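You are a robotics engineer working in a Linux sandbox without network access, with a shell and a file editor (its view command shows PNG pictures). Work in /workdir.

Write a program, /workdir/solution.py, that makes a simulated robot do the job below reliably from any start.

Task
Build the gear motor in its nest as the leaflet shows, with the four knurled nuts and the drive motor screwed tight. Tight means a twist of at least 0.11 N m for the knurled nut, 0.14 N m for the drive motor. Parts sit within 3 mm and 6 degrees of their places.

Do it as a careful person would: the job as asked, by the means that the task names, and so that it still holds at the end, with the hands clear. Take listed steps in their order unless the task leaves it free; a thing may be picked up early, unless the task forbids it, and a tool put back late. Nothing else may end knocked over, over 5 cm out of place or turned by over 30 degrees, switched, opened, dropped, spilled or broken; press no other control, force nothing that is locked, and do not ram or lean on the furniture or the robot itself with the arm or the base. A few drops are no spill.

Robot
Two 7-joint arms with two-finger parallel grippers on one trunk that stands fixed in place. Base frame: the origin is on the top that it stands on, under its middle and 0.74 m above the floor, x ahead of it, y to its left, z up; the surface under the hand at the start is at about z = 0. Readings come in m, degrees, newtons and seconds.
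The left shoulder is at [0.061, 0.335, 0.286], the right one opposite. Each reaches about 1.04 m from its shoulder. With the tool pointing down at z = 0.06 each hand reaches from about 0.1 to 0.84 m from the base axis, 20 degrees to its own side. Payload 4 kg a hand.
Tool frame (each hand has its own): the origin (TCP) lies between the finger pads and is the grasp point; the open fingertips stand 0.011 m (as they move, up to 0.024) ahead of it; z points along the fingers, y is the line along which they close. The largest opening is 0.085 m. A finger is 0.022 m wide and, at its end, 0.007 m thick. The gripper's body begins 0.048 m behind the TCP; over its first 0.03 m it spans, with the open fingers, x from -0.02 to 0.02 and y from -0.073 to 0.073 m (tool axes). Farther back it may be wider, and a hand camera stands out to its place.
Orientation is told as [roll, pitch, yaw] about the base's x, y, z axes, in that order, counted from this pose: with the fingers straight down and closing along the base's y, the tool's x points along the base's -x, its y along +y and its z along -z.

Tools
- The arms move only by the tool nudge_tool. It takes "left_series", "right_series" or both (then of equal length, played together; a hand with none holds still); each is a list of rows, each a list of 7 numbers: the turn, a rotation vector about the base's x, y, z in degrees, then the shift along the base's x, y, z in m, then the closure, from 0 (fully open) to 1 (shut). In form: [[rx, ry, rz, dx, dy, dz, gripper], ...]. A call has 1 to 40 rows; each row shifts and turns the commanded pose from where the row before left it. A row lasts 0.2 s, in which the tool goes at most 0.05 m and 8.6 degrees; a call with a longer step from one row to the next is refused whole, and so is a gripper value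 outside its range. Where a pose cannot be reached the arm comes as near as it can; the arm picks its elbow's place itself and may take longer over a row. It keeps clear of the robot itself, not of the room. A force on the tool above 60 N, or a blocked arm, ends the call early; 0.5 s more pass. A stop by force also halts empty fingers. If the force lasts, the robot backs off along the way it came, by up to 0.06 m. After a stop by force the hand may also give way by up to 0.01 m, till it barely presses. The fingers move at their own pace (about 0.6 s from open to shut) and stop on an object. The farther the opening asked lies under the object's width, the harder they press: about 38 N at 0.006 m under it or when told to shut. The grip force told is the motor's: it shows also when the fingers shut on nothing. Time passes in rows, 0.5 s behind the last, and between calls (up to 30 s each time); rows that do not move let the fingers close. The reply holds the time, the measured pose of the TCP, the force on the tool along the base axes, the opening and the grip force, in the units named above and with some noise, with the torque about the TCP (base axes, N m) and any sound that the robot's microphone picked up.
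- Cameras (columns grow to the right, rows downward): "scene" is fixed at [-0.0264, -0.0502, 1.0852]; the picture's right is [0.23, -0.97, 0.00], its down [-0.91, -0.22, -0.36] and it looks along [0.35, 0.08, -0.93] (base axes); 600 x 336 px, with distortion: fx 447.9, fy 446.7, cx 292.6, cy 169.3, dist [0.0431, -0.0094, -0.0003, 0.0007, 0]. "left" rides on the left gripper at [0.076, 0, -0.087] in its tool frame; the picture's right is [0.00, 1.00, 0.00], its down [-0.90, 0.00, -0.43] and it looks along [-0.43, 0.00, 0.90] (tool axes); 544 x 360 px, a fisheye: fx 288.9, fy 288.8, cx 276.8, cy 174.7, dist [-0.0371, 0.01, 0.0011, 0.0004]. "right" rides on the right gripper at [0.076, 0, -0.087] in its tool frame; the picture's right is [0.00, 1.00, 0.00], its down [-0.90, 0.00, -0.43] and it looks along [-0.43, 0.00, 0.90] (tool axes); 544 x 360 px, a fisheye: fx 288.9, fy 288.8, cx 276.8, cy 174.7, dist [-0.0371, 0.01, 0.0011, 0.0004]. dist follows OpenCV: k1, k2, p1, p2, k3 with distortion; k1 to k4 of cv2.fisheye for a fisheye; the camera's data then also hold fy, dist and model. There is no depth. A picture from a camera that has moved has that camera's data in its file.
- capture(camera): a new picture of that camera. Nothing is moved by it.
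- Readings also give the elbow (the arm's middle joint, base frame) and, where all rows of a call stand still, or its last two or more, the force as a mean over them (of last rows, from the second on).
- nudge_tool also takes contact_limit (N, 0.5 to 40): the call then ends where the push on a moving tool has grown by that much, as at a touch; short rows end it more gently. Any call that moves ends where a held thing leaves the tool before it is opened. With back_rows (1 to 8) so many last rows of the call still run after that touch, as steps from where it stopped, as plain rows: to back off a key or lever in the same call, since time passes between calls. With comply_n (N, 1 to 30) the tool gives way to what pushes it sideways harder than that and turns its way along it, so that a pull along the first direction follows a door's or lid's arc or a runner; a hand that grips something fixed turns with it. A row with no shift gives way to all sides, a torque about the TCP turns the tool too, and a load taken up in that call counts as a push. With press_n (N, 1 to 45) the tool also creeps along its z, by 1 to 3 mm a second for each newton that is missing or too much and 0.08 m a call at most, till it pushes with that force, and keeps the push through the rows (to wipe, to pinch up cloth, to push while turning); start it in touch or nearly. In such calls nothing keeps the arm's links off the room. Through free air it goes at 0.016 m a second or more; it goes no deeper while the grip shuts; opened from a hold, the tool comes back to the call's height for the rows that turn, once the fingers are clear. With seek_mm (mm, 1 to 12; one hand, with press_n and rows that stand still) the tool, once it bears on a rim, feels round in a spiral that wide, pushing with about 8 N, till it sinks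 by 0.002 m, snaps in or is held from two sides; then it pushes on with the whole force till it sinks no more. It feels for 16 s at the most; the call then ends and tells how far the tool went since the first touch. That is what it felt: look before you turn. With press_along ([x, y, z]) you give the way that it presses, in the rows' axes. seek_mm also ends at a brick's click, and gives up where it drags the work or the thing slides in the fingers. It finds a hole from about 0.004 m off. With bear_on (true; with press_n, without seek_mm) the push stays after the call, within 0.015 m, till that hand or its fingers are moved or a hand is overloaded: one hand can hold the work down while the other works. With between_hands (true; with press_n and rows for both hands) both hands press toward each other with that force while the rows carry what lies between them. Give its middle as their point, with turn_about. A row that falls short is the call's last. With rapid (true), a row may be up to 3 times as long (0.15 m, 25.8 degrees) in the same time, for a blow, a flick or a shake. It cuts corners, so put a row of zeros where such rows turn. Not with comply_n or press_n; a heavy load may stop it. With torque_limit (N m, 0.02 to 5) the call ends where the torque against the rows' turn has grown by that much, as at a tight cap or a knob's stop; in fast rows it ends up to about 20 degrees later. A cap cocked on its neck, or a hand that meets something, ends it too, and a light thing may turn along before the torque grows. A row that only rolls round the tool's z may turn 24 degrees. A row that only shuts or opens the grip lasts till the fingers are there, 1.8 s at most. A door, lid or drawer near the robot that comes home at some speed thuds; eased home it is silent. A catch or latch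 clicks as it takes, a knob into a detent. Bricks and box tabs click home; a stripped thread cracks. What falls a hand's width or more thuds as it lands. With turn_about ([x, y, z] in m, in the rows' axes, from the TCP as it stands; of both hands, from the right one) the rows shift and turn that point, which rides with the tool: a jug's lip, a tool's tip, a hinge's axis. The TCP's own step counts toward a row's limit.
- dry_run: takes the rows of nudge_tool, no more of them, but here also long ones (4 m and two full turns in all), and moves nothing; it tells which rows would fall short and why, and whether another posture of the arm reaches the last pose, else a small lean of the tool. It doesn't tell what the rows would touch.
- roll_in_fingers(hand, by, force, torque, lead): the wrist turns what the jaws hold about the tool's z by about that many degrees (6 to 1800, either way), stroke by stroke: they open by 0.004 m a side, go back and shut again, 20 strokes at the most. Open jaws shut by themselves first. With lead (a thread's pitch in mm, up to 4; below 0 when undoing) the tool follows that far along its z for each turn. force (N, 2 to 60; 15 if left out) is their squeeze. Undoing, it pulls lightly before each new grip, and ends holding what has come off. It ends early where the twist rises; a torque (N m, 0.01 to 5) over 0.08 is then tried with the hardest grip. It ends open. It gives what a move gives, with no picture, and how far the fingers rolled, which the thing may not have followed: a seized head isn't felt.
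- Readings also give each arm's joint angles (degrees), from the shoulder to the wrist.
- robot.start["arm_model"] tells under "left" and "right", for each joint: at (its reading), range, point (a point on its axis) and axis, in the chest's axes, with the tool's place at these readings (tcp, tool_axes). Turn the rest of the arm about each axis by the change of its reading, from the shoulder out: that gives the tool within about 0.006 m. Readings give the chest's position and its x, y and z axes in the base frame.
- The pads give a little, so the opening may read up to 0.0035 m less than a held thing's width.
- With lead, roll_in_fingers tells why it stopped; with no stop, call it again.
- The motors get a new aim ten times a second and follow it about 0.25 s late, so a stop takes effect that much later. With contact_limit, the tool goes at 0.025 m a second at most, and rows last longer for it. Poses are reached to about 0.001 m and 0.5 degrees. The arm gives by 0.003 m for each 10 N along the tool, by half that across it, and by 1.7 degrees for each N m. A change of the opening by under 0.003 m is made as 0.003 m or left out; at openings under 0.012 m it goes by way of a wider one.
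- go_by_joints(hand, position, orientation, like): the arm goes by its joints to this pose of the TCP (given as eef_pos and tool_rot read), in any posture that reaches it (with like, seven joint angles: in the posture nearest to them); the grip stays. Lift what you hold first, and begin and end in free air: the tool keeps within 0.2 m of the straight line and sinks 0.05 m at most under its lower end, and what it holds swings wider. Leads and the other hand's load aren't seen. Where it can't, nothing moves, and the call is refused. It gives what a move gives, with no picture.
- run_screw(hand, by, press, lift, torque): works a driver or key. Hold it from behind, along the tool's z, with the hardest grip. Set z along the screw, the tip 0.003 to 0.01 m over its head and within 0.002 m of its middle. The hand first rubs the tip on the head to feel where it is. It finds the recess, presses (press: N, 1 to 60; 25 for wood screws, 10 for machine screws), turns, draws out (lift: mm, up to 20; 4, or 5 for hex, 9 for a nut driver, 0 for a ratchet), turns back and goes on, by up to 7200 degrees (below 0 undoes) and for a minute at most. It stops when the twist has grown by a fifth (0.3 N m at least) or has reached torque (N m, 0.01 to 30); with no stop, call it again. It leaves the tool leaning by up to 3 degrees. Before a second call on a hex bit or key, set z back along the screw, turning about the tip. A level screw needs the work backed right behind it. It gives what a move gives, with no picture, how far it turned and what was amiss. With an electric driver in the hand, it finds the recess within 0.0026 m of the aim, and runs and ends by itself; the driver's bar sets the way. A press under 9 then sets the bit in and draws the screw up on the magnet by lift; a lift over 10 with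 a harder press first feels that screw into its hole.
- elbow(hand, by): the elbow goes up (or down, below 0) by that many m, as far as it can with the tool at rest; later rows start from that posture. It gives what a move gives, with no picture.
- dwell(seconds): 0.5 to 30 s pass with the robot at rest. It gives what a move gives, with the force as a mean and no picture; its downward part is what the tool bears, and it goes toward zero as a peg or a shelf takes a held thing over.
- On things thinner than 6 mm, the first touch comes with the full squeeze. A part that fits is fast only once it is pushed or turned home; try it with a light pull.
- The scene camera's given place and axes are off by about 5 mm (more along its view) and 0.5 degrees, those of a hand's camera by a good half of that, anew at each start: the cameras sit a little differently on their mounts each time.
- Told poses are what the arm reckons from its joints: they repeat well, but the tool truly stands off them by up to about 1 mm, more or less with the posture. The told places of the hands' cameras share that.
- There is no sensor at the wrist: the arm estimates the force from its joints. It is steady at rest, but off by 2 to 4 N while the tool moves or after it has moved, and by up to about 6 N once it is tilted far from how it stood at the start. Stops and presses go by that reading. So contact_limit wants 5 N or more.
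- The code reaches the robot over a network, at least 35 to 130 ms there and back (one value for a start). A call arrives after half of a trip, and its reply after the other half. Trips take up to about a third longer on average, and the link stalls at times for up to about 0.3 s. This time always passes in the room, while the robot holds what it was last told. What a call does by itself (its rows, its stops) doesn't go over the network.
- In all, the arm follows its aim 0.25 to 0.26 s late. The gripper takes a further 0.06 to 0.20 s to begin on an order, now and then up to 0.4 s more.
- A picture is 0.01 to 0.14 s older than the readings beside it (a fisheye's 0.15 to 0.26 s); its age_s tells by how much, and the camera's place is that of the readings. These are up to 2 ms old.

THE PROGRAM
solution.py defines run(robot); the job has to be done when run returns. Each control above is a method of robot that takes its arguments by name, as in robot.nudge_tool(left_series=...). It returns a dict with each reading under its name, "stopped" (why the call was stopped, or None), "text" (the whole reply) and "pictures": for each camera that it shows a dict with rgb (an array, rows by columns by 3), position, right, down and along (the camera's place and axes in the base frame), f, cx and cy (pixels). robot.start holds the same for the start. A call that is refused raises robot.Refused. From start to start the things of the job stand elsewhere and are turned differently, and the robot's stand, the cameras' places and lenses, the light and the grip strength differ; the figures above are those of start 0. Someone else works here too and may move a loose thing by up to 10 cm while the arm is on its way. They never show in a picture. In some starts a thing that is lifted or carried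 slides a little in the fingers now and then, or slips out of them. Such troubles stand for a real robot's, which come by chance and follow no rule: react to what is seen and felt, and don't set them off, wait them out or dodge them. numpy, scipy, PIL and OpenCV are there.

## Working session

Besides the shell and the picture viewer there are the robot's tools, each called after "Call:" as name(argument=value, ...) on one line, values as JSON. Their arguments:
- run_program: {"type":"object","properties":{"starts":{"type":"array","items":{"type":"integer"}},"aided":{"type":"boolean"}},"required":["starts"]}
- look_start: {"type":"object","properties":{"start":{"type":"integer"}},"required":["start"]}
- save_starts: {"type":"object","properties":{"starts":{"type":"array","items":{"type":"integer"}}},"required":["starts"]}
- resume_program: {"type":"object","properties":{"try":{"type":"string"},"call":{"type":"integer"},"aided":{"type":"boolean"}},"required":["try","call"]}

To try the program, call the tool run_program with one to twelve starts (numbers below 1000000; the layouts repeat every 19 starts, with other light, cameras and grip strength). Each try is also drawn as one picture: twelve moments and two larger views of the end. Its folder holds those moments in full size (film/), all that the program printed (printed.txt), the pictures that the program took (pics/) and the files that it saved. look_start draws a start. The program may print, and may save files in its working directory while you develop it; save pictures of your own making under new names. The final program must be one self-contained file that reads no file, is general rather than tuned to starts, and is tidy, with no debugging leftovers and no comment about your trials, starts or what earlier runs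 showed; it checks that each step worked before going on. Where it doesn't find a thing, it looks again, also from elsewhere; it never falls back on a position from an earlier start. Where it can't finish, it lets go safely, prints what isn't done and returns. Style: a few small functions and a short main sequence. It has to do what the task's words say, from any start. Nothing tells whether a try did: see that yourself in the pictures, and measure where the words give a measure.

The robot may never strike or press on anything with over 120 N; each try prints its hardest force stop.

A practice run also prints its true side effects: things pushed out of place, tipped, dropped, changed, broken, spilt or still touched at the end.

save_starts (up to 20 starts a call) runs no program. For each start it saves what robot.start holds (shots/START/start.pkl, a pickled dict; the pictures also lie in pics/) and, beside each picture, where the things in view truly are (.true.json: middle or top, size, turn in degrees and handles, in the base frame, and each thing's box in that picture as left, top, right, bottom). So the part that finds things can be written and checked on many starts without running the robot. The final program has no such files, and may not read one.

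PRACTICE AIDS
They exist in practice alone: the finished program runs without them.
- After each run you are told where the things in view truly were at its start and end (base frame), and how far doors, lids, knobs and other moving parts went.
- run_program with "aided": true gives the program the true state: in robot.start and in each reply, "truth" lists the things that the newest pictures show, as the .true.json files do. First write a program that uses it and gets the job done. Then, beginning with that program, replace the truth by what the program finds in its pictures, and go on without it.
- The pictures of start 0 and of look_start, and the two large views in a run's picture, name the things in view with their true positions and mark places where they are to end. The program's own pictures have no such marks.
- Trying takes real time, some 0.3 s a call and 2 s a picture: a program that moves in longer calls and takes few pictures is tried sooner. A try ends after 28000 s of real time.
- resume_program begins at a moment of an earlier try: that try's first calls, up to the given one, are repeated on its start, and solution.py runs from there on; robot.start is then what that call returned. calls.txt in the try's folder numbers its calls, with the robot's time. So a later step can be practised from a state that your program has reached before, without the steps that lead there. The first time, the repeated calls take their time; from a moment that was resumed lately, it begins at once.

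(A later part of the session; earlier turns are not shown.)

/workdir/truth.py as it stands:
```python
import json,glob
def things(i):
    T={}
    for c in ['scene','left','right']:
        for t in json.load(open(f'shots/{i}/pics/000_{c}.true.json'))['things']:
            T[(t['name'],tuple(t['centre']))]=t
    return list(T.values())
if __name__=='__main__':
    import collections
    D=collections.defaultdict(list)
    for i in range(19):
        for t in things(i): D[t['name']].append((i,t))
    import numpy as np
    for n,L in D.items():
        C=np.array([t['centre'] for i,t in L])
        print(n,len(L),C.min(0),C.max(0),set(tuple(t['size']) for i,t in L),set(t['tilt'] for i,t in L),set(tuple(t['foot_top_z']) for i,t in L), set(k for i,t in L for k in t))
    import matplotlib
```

View /workdir/v/lay.png

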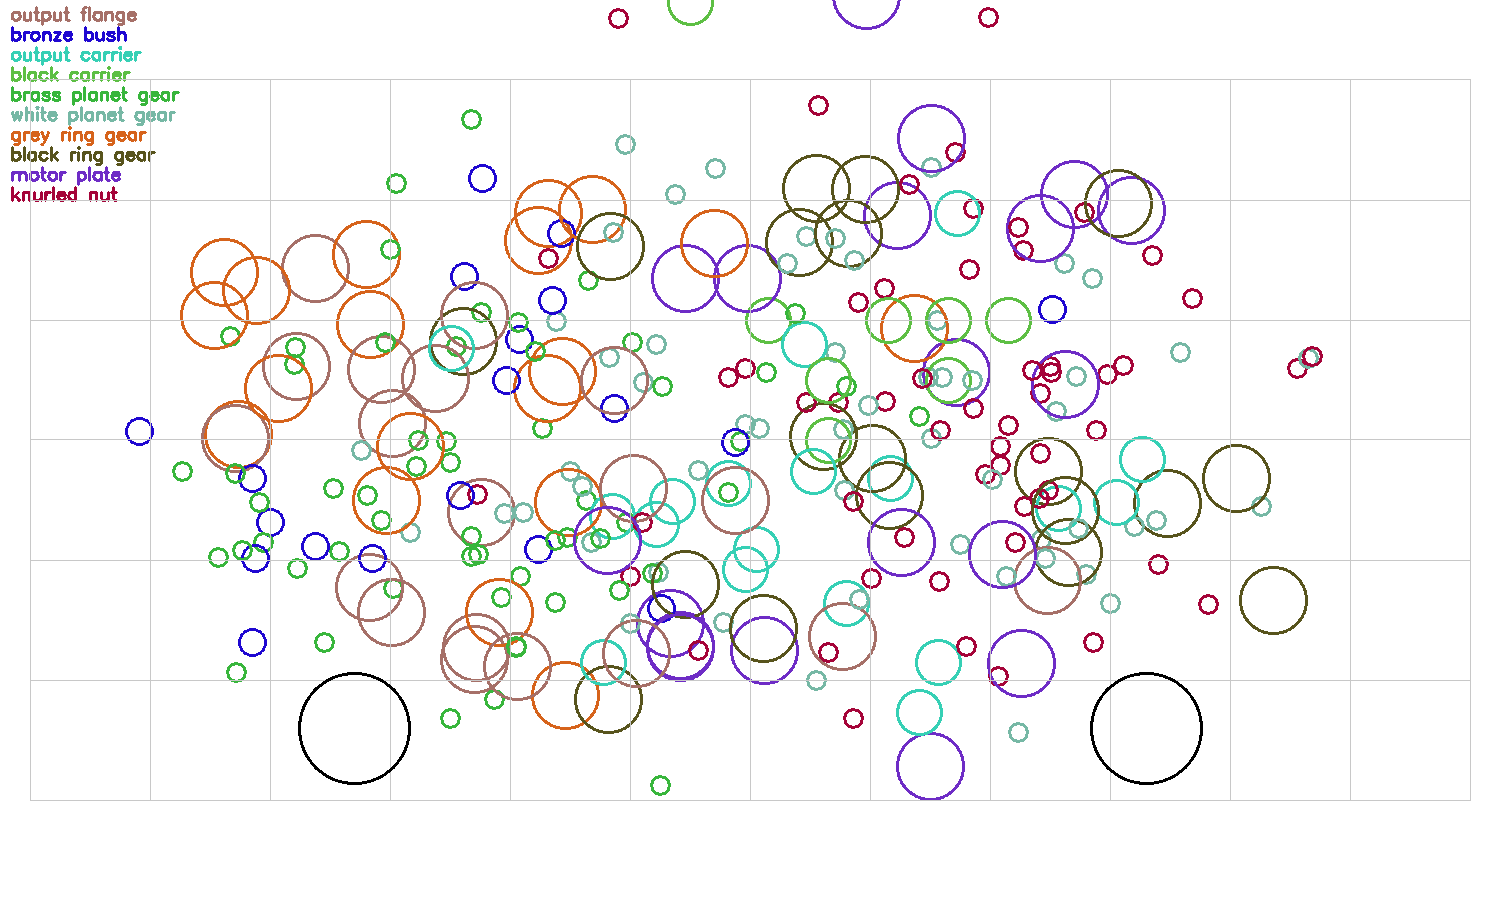

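```bash
cd /workdir; python3 - <<'E'
from truth import *
for i in range(19):
    T=things(i)
    print(i,' | '.join(f"{''.join(w[0] for w in t['name'].split())} {t['centre'][0]:.2f},{t['centre'][1]:.2f}"+(f" TILT{t['tilt']} yaw{t['yaw']} {t['foot_top_z']}" if t['tilt'] else '') for t in sorted(T,key=lambda t:t['name'])))
E
cat > solution.py <<'E'
import numpy as np
from scipy.spatial.transform import Rotation as Rot
R0=np.diag([-1.,1,-1])
def pose(r,h):
    return np.array(r[h+'_eef_pos']), Rot.from_euler('xyz',r[h+'_tool_rot'],degrees=True).as_matrix()@R0
def move(robot,st,h,p,R,g=0):
    p0,Ra=pose(st,h)
    rv=Rot.from_matrix(R@Ra.T).as_rotvec(degrees=True)
    n=int(max(np.linalg.norm(p-p0)/0.04,np.linalg.norm(rv)/8))+1
    rows=[[*(rv/n),*((p-p0)/n),g]]*n
    r=robot.nudge_tool(**{h+'_series':[list(map(float,x)) for x in rows]})
    return r
def look(robot,st,h,target,dirn,dist,down):
    # camera axes
    al=np.array(dirn,float);al/=np.linalg.norm(al)
    dn=np.array(down,float);dn-=al*(dn@al);dn/=np.linalg.norm(dn)
    rt=np.cross(dn,al)
    C=np.stack([rt,dn,al],1)
    Ct=np.array([[0,1,0],[-0.902,0,-0.431],[-0.431,0,0.902]]).T
    R=C@Ct.T
    R=Rot.from_matrix(R).as_matrix()
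    p=np.array(target)-al*dist-R@np.array([0.076,0,-0.087])
    print(p)
    return move(robot,st,h,p,R)
def run(robot):
    st=robot.start
    r=look(robot,st,'left',[0.58,0.07,0.1],[0.6,0,-0.8],0.28,[0.8,0,0.6])
    print(r['text'], r.keys(), r['pictures'].keys())
    r=robot.capture(camera='left')
    print(r['text'], r.keys(), r['pictures'].keys())
E
```

```text
0 bc 0.40,-0.21 | brg 0.25,-0.35 | bpg 0.38,0.24 | bpg 0.32,-0.14 | bpg 0.25,0.14 | bb 0.38,0.19 | grg 0.30,0.43 | kn 0.36,-0.46 | kn 0.41,-0.09 | kn 0.18,-0.16 | mp 0.51,-0.27 | oc 0.25,0.07 | of 0.24,0.22 | wpg 0.38,0.08 | wpg 0.35,-0.27 | wpg 0.19,-0.28
1 bc 0.40,-0.01 | brg 0.51,-0.06 | bpg 0.18,0.30 | bpg 0.11,0.43 | bpg 0.22,0.15 | bb 0.44,0.24 | grg 0.40,0.32 | kn 0.26,0.23 | kn 0.45,0.17 | kn 0.33,-0.07 | mp 0.03,-0.15 | oc 0.27,-0.12 | of 0.13,0.23 | wpg 0.27,0.15 | wpg 0.40,-0.16 | wpg 0.31,0.00
2 bc 0.40,-0.12 | brg 0.25,-0.12 | bpg 0.17,0.16 | bpg 0.23,0.10 | bpg 0.38,0.38 | bb 0.23,0.40 | grg 0.47,0.18 | kn 0.36,-0.25 | kn 0.36,0.00 | kn 0.28,-0.21 | mp 0.49,-0.12 | oc 0.12,-0.16 | of 0.44,0.36 | wpg 0.22,0.28 | wpg 0.51,0.06 | wpg 0.22,-0.24
3 bc 0.40,-0.01 | brg 0.27,-0.25 | bpg 0.19,0.19 | bpg 0.28,0.25 | bpg 0.20,0.44 | bb 0.52,0.22 | grg 0.46,0.32 | kn 0.49,-0.19 | kn 0.07,-0.09 | kn 0.19,0.10 | mp 0.36,-0.17 | oc 0.24,0.12 | of 0.12,0.23 | wpg 0.15,0.02 | wpg 0.35,0.09 | wpg 0.31,-0.01
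4 bc 0.40,-0.21 | brg 0.28,-0.10 | bpg 0.26,0.02 | bpg 0.07,0.25 | bpg 0.21,0.41 | bb 0.21,0.18 | grg 0.36,0.16 | kn 0.13,-0.29 | kn 0.31,-0.29 | kn 0.54,-0.17 | mp 0.43,0.00 | oc 0.24,-0.26 | of 0.36,0.31 | wpg 0.23,-0.32 | wpg 0.45,-0.26 | wpg 0.35,-0.15
5 bc 0.40,-0.21 | brg 0.21,-0.27 | bpg 0.43,0.14 | bpg 0.34,0.07 | bpg 0.19,0.38 | bb 0.33,0.11 | grg 0.09,0.15 | kn 0.45,-0.34 | kn 0.36,-0.31 | kn 0.33,-0.19 | mp 0.12,-0.01 | oc 0.21,-0.01 | of 0.31,0.30 | wpg 0.37,-0.07 | wpg 0.21,-0.17 | wpg 0.26,-0.08
6 bc 0.35,-0.17 | brg 0.17,-0.44 | bpg 0.41,0.22 | bpg 0.38,0.10 | bpg 0.01,0.07 | bb 0.20,0.41 | grg 0.25,0.15 | kn 0.44,-0.18 | kn 0.43,-0.11 | kn 0.24,-0.23 | mp 0.13,0.06 | oc 0.16,-0.08 | of 0.16,0.30 | wpg 0.23,-0.34 | wpg 0.40,0.16 | wpg 0.43,-0.28
7 bc 0.40,-0.12 | brg 0.30,-0.06 | bpg 0.31,0.17 | bpg 0.20,0.23 | bpg 0.40,0.19 | bb 0.25,0.24 | grg 0.25,0.30 | kn 0.49,-0.28 | kn 0.27,-0.20 | kn 0.26,-0.25 | mp 0.15,0.07 | oc 0.23,0.08 | of 0.30,0.43 | wpg 0.06,-0.22 | wpg 0.24,-0.43 | wpg 0.47,-0.05
8 bc 0.67,0.05 | brg 0.51,-0.10 | bpg 0.36,-0.01 | bpg 0.30,0.01 | bpg 0.34,-0.08 | bb 0.41,-0.25 | grg 0.39,-0.14 | kn 0.87,-0.22 | kn 0.65,0.11 | kn 0.65,-0.20 | mp 0.67,-0.10 | oc 0.77,-0.02 | of 0.18,-0.25 | wpg 0.75,-0.08 | wpg 0.55,0.10 | wpg 0.89,-0.12
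9 bc 0.40,-0.12 | brg 0.38,0.24 | bpg 0.51,0.29 | bpg 0.22,0.23 | bpg 0.21,0.34 | bb 0.27,0.41 | grg 0.49,0.17 | kn 0.18,-0.10 | kn 0.46,-0.23 | kn 0.33,-0.11 | mp 0.43,0.05 | oc 0.25,-0.30 | of 0.36,0.38 | wpg 0.37,-0.36 | wpg 0.21,0.13 | wpg 0.53,0.03
10 bc 0.40,-0.21 | brg 0.27,-0.41 | bpg 0.08,0.21 | bpg 0.57,0.23 | bpg 0.23,0.31 | bb 0.16,0.07 | grg 0.34,0.17 | kn 0.36,-0.25 | kn 0.25,-0.24 | kn 0.20,-0.34 | mp 0.21,-0.13 | oc 0.38,-0.04 | of 0.35,0.26 | wpg 0.27,-0.20 | wpg 0.37,-0.47 | wpg 0.30,-0.15
11 bc 0.40,-0.17 | brg 0.47,-0.04 | bpg 0.28,0.28 | bpg 0.36,0.38 | bpg 0.46,0.30 | bb 0.35,0.20 | grg 0.16,0.21 | kn 0.33,-0.05 | kn 0.34,-0.24 | kn 0.10,-0.21 | mp 0.49,-0.32 | oc 0.28,-0.33 | of 0.14,-0.08 | wpg 0.19,0.08 | wpg 0.53,-0.15 | wpg 0.20,-0.25
12 bc 0.35,-0.07 | brg 0.08,0.12 | bpg 0.30,0.25 | bpg 0.25,0.32 | bpg 0.17,0.21 | bb 0.42,0.17 | grg 0.42,0.41 | kn 0.12,0.04 | kn 0.23,0.09 | kn 0.29,-0.21 | mp 0.55,-0.15 | oc 0.26,0.02 | of 0.18,0.32 | wpg 0.47,-0.07 | wpg 0.17,-0.09 | wpg 0.37,0.12
13 bc 0.40,-0.21 | brg 0.47,-0.08 | bpg 0.27,0.43 | bpg 0.17,0.11 | bpg 0.41,-0.04 | bb 0.47,0.16 | grg 0.29,0.28 | kn 0.37,-0.47 | kn 0.16,-0.38 | kn 0.31,-0.16 | mp 0.48,-0.24 | oc 0.49,-0.17 TILT141 yaw65.0 [-0.007, 0.058] | of 0.11,0.19 | wpg 0.33,-0.10 | wpg 0.28,0.04 | wpg 0.19,-0.21
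14 bc 0.40,-0.12 | brg 0.50,-0.31 | bpg 0.21,0.42 | bpg 0.22,0.16 | bpg 0.39,0.43 | bb 0.30,0.01 | grg 0.49,0.13 | kn 0.42,-0.37 | kn 0.25,-0.09 | kn 0.48,-0.22 | mp 0.20,-0.21 | oc 0.19,0.00 | of 0.40,0.23 | wpg 0.26,0.14 | wpg 0.35,-0.18 | wpg 0.31,-0.08
15 bc 0.40,-0.17 | brg 0.24,-0.26 | bpg 0.22,0.12 | bpg 0.26,0.35 | bpg 0.19,0.08 | bb 0.21,0.36 | grg 0.46,0.03 | kn 0.22,-0.13 | kn 0.35,-0.30 | kn 0.12,-0.07 | mp 0.11,-0.23 | oc 0.38,0.25 | of 0.25,0.01 | wpg 0.32,-0.26 | wpg 0.15,0.10 | wpg 0.35,-0.16
16 bc 0.30,-0.07 | brg 0.18,0.05 | bpg 0.38,0.30 | bpg 0.37,0.18 | bpg 0.13,0.35 | bb 0.31,0.51 | grg 0.40,0.45 | kn 0.35,-0.14 | kn 0.35,0.02 | kn 0.21,-0.22 | mp 0.35,-0.26 | oc 0.12,0.12 | of 0.35,0.11 | wpg 0.29,0.32 | wpg 0.23,-0.27 | wpg 0.10,-0.06
17 bc 0.40,-0.12 | brg 0.46,0.12 | bpg 0.13,0.20 | bpg 0.25,0.41 | bpg 0.20,0.23 | bb 0.13,0.41 | grg 0.34,0.39 | kn 0.51,-0.13 | kn 0.31,-0.21 | kn 0.13,-0.18 | mp 0.13,0.06 | oc 0.07,-0.14 | of 0.26,0.10 | wpg 0.24,0.19 | wpg 0.45,-0.09 | wpg 0.16,-0.30
18 bc 0.40,-0.12 | brg 0.14,-0.01 | bpg 0.27,0.47 | bpg 0.30,0.28 | bpg 0.13,0.20 | bb 0.20,0.32 | grg 0.44,0.44 | kn 0.58,-0.06 | kn 0.36,-0.23 | kn 0.29,-0.24 | mp 0.22,0.12 | oc 0.27,-0.05 | of 0.12,0.10 | wpg 0.47,0.11 | wpg 0.24,0.20 | wpg 0.45,-0.03
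```

Call:
run_program(starts=[0], aided=true)

```text
start 0: the program ran to its end; ended at 1 s after 2 calls; force stops 0; side effects: none; picture: runs/003_start0/film.png
truly, at the start (base frame, m): output flange middle [0.24, 0.224, 0.036], turned -173.0 degrees; bronze bush middle [0.384, 0.192, 0.009], turned 31.0 degrees; output carrier middle [0.249, 0.065, 0.027], turned -43.0 degrees; black carrier middle [0.4, -0.215, 0.049], turned -92.0 degrees; brass planet gear middle [0.378, 0.245, 0.005], turned 144.0 degrees; brass planet gear middle [0.32, -0.141, 0.005], turned 169.0 degrees; brass planet gear middle [0.25, 0.136, 0.005], turned -12.0 degrees; white planet gear middle [0.38, 0.078, 0.005], turned -46.0 degrees; white planet gear middle [0.353, -0.272, 0.005], turned 84.0 degrees; white planet gear middle [0.188, -0.28, 0.005], turned -100.0 degrees; grey ring gear middle [0.305, 0.426, 0.012], turned -25.0 degrees; black ring gear middle [0.247, -0.348, 0.008], turned -36.0 degrees; motor plate middle [0.505, -0.27, 0.006], turned -43.0 degrees; knurled nut middle [0.36, -0.456, 0.007], turned -91.0 degrees; knurled nut middle [0.415, -0.09, 0.007], turned -4.0 degrees; knurled nut middle [0.182, -0.158, 0.007], turned -150.0 degrees
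truly, at the end (base frame, m): output flange middle [0.24, 0.224, 0.036], turned -173.0 degrees; bronze bush middle [0.384, 0.192, 0.009], turned 31.0 degrees; output carrier middle [0.249, 0.065, 0.027], turned -43.0 degrees; black carrier middle [0.4, -0.215, 0.049], turned -92.0 degrees; brass planet gear middle [0.378, 0.245, 0.005], turned 144.0 degrees; brass planet gear middle [0.32, -0.141, 0.005], turned 169.0 degrees; brass planet gear middle [0.25, 0.136, 0.005], turned -12.0 degrees; white planet gear middle [0.38, 0.078, 0.005], turned -46.0 degrees; white planet gear middle [0.353, -0.272, 0.005], turned 84.0 degrees; white planet gear middle [0.188, -0.28, 0.005], turned -100.0 degrees; grey ring gear middle [0.305, 0.426, 0.012], turned -25.0 degrees; black ring gear middle [0.247, -0.348, 0.008], turned -36.0 degrees; motor plate middle [0.505, -0.27, 0.006], turned -43.0 degrees; knurled nut middle [0.36, -0.456, 0.007], turned -91.0 degrees; knurled nut middle [0.415, -0.09, 0.007], turned -4.0 degrees; knurled nut middle [0.182, -0.158, 0.007], turned -150.0 degrees
[0.50361109 0.07       0.25362665]
t: 1.0
left_eef_pos: [0.5038, 0.07, 0.2532]
left_tool_rot: [0.2, -11.2, 0.1]
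left_ft_force: [-1.0, 1.4, -0.6]
left_wrist_torque: [-0.36, -0.21, 0.0]
left_width: 0.0853
left_finger_force: 0.2
left_joint angles: [15.2, 26.9, -28.9, 86.4, 22.6, 62.8, 130.2]
left_elbow: [0.243, 0.2869, 0.6622]
right_eef_pos: [0.5169, -0.3722, 0.2879]
right_tool_rot: [0.0, 0.0, 0.0]
right_ft_force: [0.0, 0.0, -0.1]
right_wrist_torque: [-0.01, 0.0, 0.0]
right_width: 0.0853
right_finger_force: 0.1
right_joint angles: [32.4, 29.7, 61.3, 84.6, -26.1, 81.1, -150.2]
right_elbow: [0.2452, -0.223, 0.6491]
left joints allow a turn about the tool's z of: [70.0, -360.0]
chest position: [-0.0, 0.0002, 0.2859]
chest axes: [[1.0, 0.0, 0.0], [0.0, 1.0, 0.0], [0.0, 0.0, 1.0]] dict_keys(['stopped', 'text', 't', 'left_eef_pos', 'left_tool_rot', 'left_ft_force', 'left_wrist_torque', 'left_width', 'left_finger_force', 'left_joint angles', 'left_elbow', 'right_eef_pos', 'right_tool_rot', 'right_ft_force', 'right_wrist_torque', 'right_width', 'right_finger_force', 'right_joint angles', 'right_elbow', "left joints allow a turn about the tool's z of", 'chest position', 'chest axes', 'truth', 'pictures']) dict_keys([])
taken dict_keys(['stopped', 'text', 'taken', 'truth', 'pictures']) dict_keys(['left'])
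```

```bash
cd /workdir; ls -R runs/003_start0; cat runs/003_start0/calls.txt; cat runs/003_start0/pics/*left.json; python3 -c "
import cv2,glob
f=sorted(glob.glob('runs/003_start0/pics/*left.png'))[-1]
im=cv2.imread(f); cv2.imwrite('v/a.png',cv2.resize(im[::-1,::-1],None,fx=2.5,fy=2.5,interpolation=cv2.INTER_CUBIC))"
```

```text
runs/003_start0:
calls.txt
film
film.png
pics
printed.txt
solution.py

runs/003_start0/film:
00_0s.png
01_0s.png
02_0s.png
03_0s.png
04_0s.png
05_0s.png
06_1s.png
07_1s.png
08_1s.png
09_1s.png
10_1s.png
11_1s.png

runs/003_start0/pics:
000_left.json
000_left.png
000_right.json
000_right.png
000_scene.json
000_scene.png
002_left.json
002_left.png
1 1.0 s nudge_tool
2 1.0 s capture
{"position": [0.3721, 0.1082, 0.3487], "right": [-0.0027, 1.0, 0.0005], "down": [0.9019, 0.0023, 0.4317], "along": [0.4317, 0.0016, -0.9019], "f": 288.9, "cx": 276.8, "cy": 174.7, "fy": 288.8, "dist": [-0.0371, 0.01, 0.0011, 0.0004], "model": "fisheye", "age_s": 0.249}{"position": [0.4131, 0.0699, 0.3233], "right": [-0.003, 1.0, 0.0023], "down": [0.8009, 0.001, 0.5989], "along": [0.5989, 0.0037, -0.8009], "f": 288.9, "cx": 276.8, "cy": 174.7, "fy": 288.8, "dist": [-0.0371, 0.01, 0.0011, 0.0004], "model": "fisheye", "age_s": 0.251}
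```

View /workdir/v/a.png

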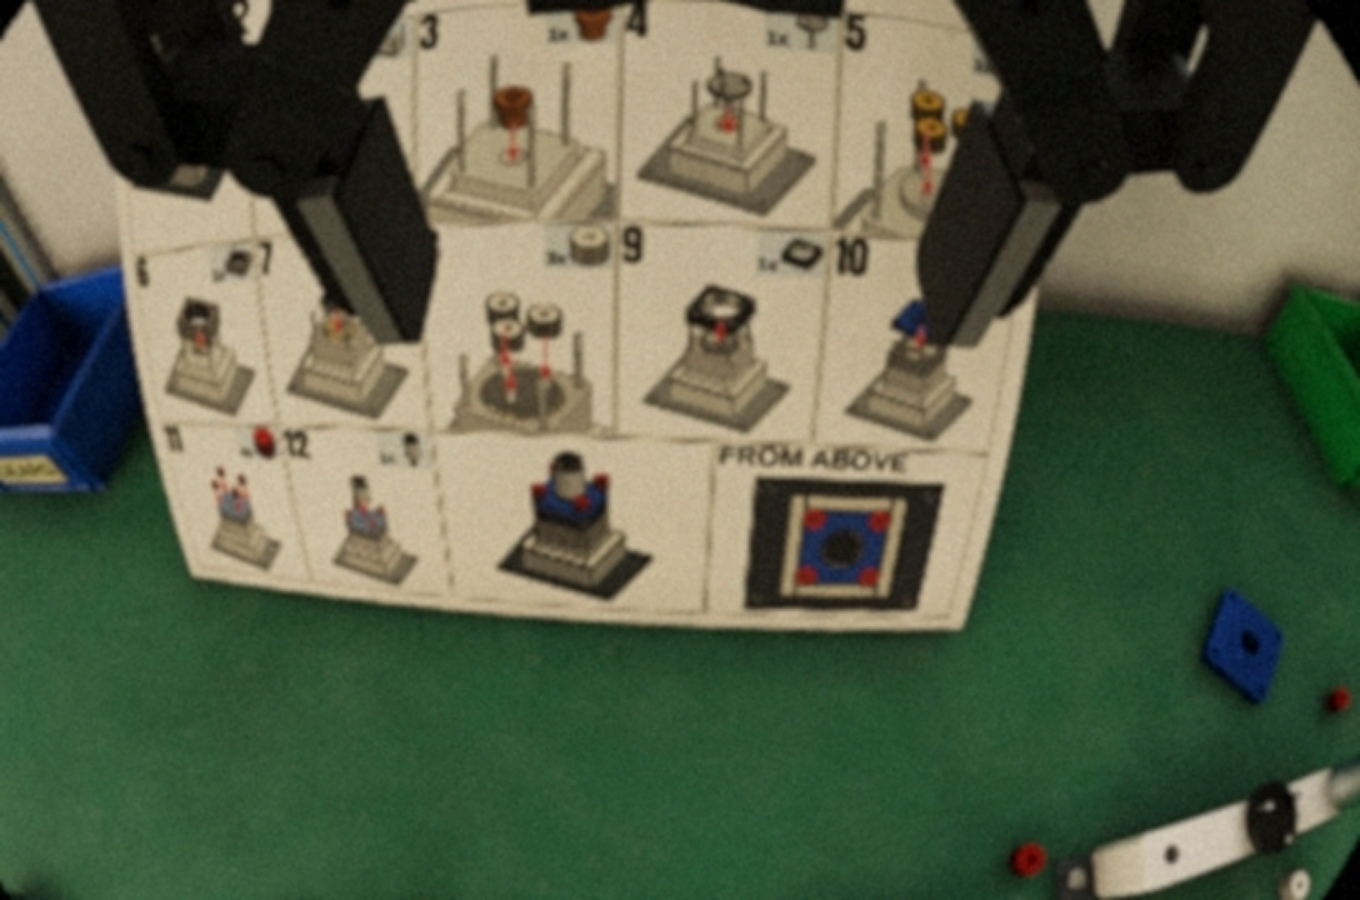

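```bash
cd /workdir; cat > lib0.py <<'E'
import numpy as np
from scipy.spatial.transform import Rotation as Rot
R0=np.diag([-1.,1,-1])
class B:
    def __init__(s,robot): s.r=robot; s.st=robot.start; s.g={'left':0,'right':0}
    def pose(s,h):
        return np.array(s.st[h+'_eef_pos']), Rot.from_euler('xyz',s.st[h+'_tool_rot'],degrees=True).as_matrix()@R0
    def move(s,h,p,R,g=None,**kw):
        if g is not None: s.g[h]=g
        p0,Ra=s.pose(h)
        rv=Rot.from_matrix(R@Ra.T).as_rotvec(degrees=True)
        n=int(max(np.linalg.norm(p-p0)/0.04,np.linalg.norm(rv)/8))+1
        rows=[[*(rv/n),*((p-p0)/n),s.g[h]]]*n
        s.st=s.r.nudge_tool(**{h+'_series':[list(map(float,x)) for x in rows]},**kw)
        if s.st['stopped']: print('STOP',s.st['stopped'])
        e=np.linalg.norm(s.pose(h)[0]-p)
        if e>0.003: print('short',e,p, s.st['text'][-300:])
        return s.st
    def look(s,h,target,dirn,dist,down):
        al=np.array(dirn,float);al/=np.linalg.norm(al)
        dn=np.array(down,float);dn-=al*(dn@al);dn/=np.linalg.norm(dn)
        rt=np.cross(dn,al)
        C=np.stack([rt,dn,al],1)
        Ct=np.array([[0,1,0],[-0.902,0,-0.431],[-0.431,0,0.902]]).T
        R=Rot.from_matrix(C@Ct.T).as_matrix()
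        p=np.array(target)-al*dist-R@np.array([0.076,0,-0.087])
        s.move(h,p,R)
        s.r.dwell(seconds=0.5)
        return s.r.capture(camera=h)
def Rz(a): return Rot.from_euler('z',a,degrees=True).as_matrix()@R0
E
python3 - <<'E'
import json,numpy as np,cv2
# triangulate the leaflet corners
def ray(f,uv):
    c=json.load(open(f)); K=np.array([[c['f'],0,c['cx']],[0,c['fy'],c['cy']],[0,0,1]])
    p=np.array([[uv]],float)
    n=(cv2.fisheye.undistortPoints(p,K,np.array(c['dist'])) if c['model']=='fisheye' else cv2.undistortPoints(p,K,np.array(c['dist'])))[0,0]
    d=n[0]*np.array(c['right'])+n[1]*np.array(c['down'])+np.array(c['along'])
    return np.array(c['position']),d/np.linalg.norm(d)
for uv in [(208,94),(355,125),(310,183),(432,182),(453,176)]:
    o,d=ray('shots/0/pics/000_scene.json',uv); print(uv,[o+d*(z-o[2])/d[2] for z in (0,0.035,0.07)])
o,d=ray('shots/0/pics/000_scene.json',(385,15)); print([o+d*(z-o[2])/d[2] for z in (0.1,0.15,0.2)])
E
```

```text
(208, 94) [array([0.5411514, 0.3263199, 0.       ]), array([0.52284666, 0.31417634, 0.035     ]), array([0.50454193, 0.30203277, 0.07      ])]
(355, 125) [array([ 0.5418247 , -0.08696695,  0.        ]), array([ 0.52349825, -0.08578114,  0.035     ]), array([ 0.50517179, -0.08459533,  0.07      ])]
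(310, 183) [array([ 0.35183858, -0.00556339,  0.        ]), array([ 0.33963958, -0.00700302,  0.035     ]), array([ 0.32744059, -0.00844264,  0.07      ])]
(432, 182) [array([ 0.4271201 , -0.30784742,  0.        ]), array([ 0.41249311, -0.29953774,  0.035     ]), array([ 0.39786613, -0.29122807,  0.07      ])]
(453, 176) [array([ 0.45590048, -0.35770541,  0.        ]), array([ 0.44034527, -0.34778771,  0.035     ]), array([ 0.42479006, -0.33787001,  0.07      ])]
[array([ 0.83260369, -0.10029686,  0.1       ]), array([ 0.78900829, -0.09775439,  0.15      ]), array([ 0.74541289, -0.09521192,  0.2       ])]
```

```bash
cd /workdir; cat lib0.py > solution.py; cat >> solution.py <<'E'
def run(robot):
    b=B(robot)
    for s in (0.27,0.17):
        for y in ((0.25,0.12,-0.01) if s>0.2 else (-0.01,0.12,0.25)):
            t=np.array([0.53+0.6*s,y,0.8*s])
            b.look('left',t,[0.75,0,-0.65],0.17,[0.65,0,0.75])
    b.move('left',np.array([0.38,0.2,0.25]),Rz(0))
    for t in [(0.33,0,0.03),(0.24,0.224,0.04),(0.384,0.215,0.01),(0.305,0.426,0.02),(0.249,0.065,0.04)]:
        b.move('left',np.array([t[0]+0.06,t[1],t[2]+0.06]),Rz(0)); robot.dwell(seconds=0.5); robot.capture(camera='left')
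        b.move('left',np.array([t[0]+0.06,t[1],t[2]+0.15]),Rz(0))
        b.look('left',np.array(t)+[0.0,0,0.02],[0.8,0,-0.6],0.15,[0.6,0,0.8])
        b.move('left',np.array([t[0],t[1],t[2]+0.15]),Rz(0))
    b.move('left',np.array([0.38,0.3,0.25]),Rz(0))
    for t in [(0.4,-0.215,0.06),(0.4,-0.28,0.08),(0.505,-0.27,0.01),(0.247,-0.348,0.016),(0.415,-0.09,0.014),(0.353,-0.272,0.03)]:
        b.move('right',np.array([t[0]+0.06,t[1],t[2]+0.15]),Rz(0))
        b.move('right',np.array([t[0]+0.06,t[1],t[2]+0.06]),Rz(0)); robot.dwell(seconds=0.5); robot.capture(camera='right')
        b.move('right',np.array([t[0]+0.06,t[1],t[2]+0.15]),Rz(0))
        b.look('right',np.array(t)+[0.0,0,0.02],[0.8,0,-0.6],0.15,[0.6,0,0.8])
        b.move('right',np.array([t[0],t[1],t[2]+0.15]),Rz(0))
E
```

```text
(no output)
```

Call:
run_program(starts=[0])

```text
start 0: the program ran to its end; ended at 138 s after 114 calls; force stops 0; side effects: none; picture: runs/004_start0/film.png
truly, at the start (base frame, m): output flange middle [0.24, 0.224, 0.036], turned -173.0 degrees; bronze bush middle [0.384, 0.192, 0.009], turned 31.0 degrees; output carrier middle [0.249, 0.065, 0.027], turned -43.0 degrees; black carrier middle [0.4, -0.215, 0.049], turned -92.0 degrees; brass planet gear middle [0.378, 0.245, 0.005], turned 144.0 degrees; brass planet gear middle [0.32, -0.141, 0.005], turned 169.0 degrees; brass planet gear middle [0.25, 0.136, 0.005], turned -12.0 degrees; white planet gear middle [0.38, 0.078, 0.005], turned -46.0 degrees; white planet gear middle [0.353, -0.272, 0.005], turned 84.0 degrees; white planet gear middle [0.188, -0.28, 0.005], turned -100.0 degrees; grey ring gear middle [0.305, 0.426, 0.012], turned -25.0 degrees; black ring gear middle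 [0.247, -0.348, 0.008], turned -36.0 degrees; motor plate middle [0.505, -0.27, 0.006], turned -43.0 degrees; knurled nut middle [0.36, -0.456, 0.007], turned -91.0 degrees; knurled nut middle [0.415, -0.09, 0.007], turned -4.0 degrees; knurled nut middle [0.182, -0.158, 0.007], turned -150.0 degrees
truly, at the end (base frame, m): output flange middle [0.24, 0.224, 0.036], turned -173.0 degrees; bronze bush middle [0.384, 0.192, 0.009], turned 31.0 degrees; output carrier middle [0.249, 0.065, 0.027], turned -43.0 degrees; black carrier middle [0.4, -0.215, 0.049], turned -92.0 degrees; brass planet gear middle [0.378, 0.245, 0.005], turned 144.0 degrees; brass planet gear middle [0.32, -0.141, 0.005], turned 169.0 degrees; brass planet gear middle [0.25, 0.136, 0.005], turned -12.0 degrees; white planet gear middle [0.38, 0.078, 0.005], turned -46.0 degrees; white planet gear middle [0.353, -0.272, 0.005], turned 84.0 degrees; white planet gear middle [0.188, -0.28, 0.005], turned -100.0 degrees; grey ring gear middle [0.305, 0.426, 0.012], turned -25.0 degrees; black ring gear middle [0.247, -0.348, 0.008], turned -36.0 degrees; motor plate middle [0.505, -0.27, 0.006], turned -43.0 degrees; knurled nut middle [0.36, -0.456, 0.007], turned -91.0 degrees; knurled nut middle [0.415, -0.09, 0.007], turned -4.0 degrees; knurled nut middle [0.182, -0.158, 0.007], turned -150.0 degrees
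short 0.05644372407772644 [0.22765118 0.224      0.10809269] 0.0853
right_finger_force: 0.1
right_joint angles: [32.3, 29.7, 61.3, 84.6, -26.1, 81.1, -150.2]
right_elbow: [0.245, -0.2229, 0.6491]
left joints allow a turn about the tool's z of: [40.0, -360.0]
chest position: [-0.0, 0.0002, 0.2859]
chest axes: [[1.0, 0.0, 0.0], [0.0, 1.0, 0.0], [0.0, 0.0, 1.0]]
short 0.017454843299372243 [0.37165118 0.215      0.07809269] .0853
right_finger_force: 0.1
right_joint angles: [32.3, 29.7, 61.3, 84.6, -26.1, 81.1, -150.2]
right_elbow: [0.2448, -0.2229, 0.649]
left joints allow a turn about the tool's z of: [100.0, -360.0]
chest position: [-0.0, 0.0002, 0.2859]
chest axes: [[1.0, 0.0, 0.0], [0.0, 1.0, 0.0], [0.0, 0.0, 1.0]]
short 0.04240234857290557 [0.29265118 0.426      0.08809269] 0.0853
right_finger_force: 0.0
right_joint angles: [32.3, 29.7, 61.3, 84.6, -26.1, 81.1, -150.2]
right_elbow: [0.2451, -0.2229, 0.649]
left joints allow a turn about the tool's z of: [50.0, -360.0]
chest position: [-0.0, 0.0002, 0.2859]
chest axes: [[1.0, 0.0, 0.0], [0.0, 1.0, 0.0], [0.0, 0.0, 1.0]]
short 0.07327602956734561 [ 0.23465118 -0.348       0.08409269]  reach, approached as far as the arm can: row 2 (row 2: joint 4 at its end (1 is at the shoulder); short by 0.018 m and 5.0 degrees)
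right joints allow a turn about the tool's z of: [170.0, -260.0]
chest position: [-0.0, 0.0002, 0.2859]
chest axes: [[1.0, 0.0, 0.0], [0.0, 1.0, 0.0], [0.0, 0.0, 1.0]]
short 0.028501851972016226 [ 0.34065118 -0.272       0.09809269] f reach, approached as far as the arm can: row 4 (row 4: joint 4 at its end (1 is at the shoulder); short by 0.028 m and 7.0 degrees)
right joints allow a turn about the tool's z of: [70.0, -290.0]
chest position: [-0.0, 0.0002, 0.2859]
chest axes: [[1.0, 0.0, 0.0], [0.0, 1.0, 0.0], [0.0, 0.0, 1.0]]
```

```bash
cd /workdir; cat > mon.py <<'E'
import sys,cv2,glob,numpy as np,os
def mon(fs,out,cols=3,scale=1.0,flip=False,crop=None,gamma=1.0):
    ims=[]
    for f in fs:
        im=cv2.imread(f)
        if crop: im=im[crop[1]:crop[3],crop[0]:crop[2]]
        if flip: im=im[::-1,::-1]
        im=cv2.resize(im,None,fx=scale,fy=scale,interpolation=cv2.INTER_CUBIC)
        if gamma!=1: im=(255*(im/255.)**gamma).astype(np.uint8)
        cv2.putText(im,os.path.basename(f)[:-4],(3,14),0,0.5,(0,255,255),1)
        if ims and im.shape!=ims[0].shape: im=cv2.resize(im,ims[0].shape[1::-1])
        ims.append(im)
    while len(ims)%cols: ims.append(ims[0]*0)
    cv2.imwrite(out,np.vstack([np.hstack(ims[i:i+cols]) for i in range(0,len(ims),cols)]))
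E
python3 -c "
from mon import *
fs=sorted(glob.glob('runs/004_start0/pics/*.png'))[3:]
print(len(fs))
mon([fs[i] for i in (0,1,2,5,4,3)],'v/a.png',3,1.2,True)
mon(fs[6:16],'v/b.png',4,1.5,True,(122,0,422,260),0.8)
mon(fs[16:],'v/c.png',4,1.5,True,(122,0,422,260),0.7)
"
```

```text
28
```

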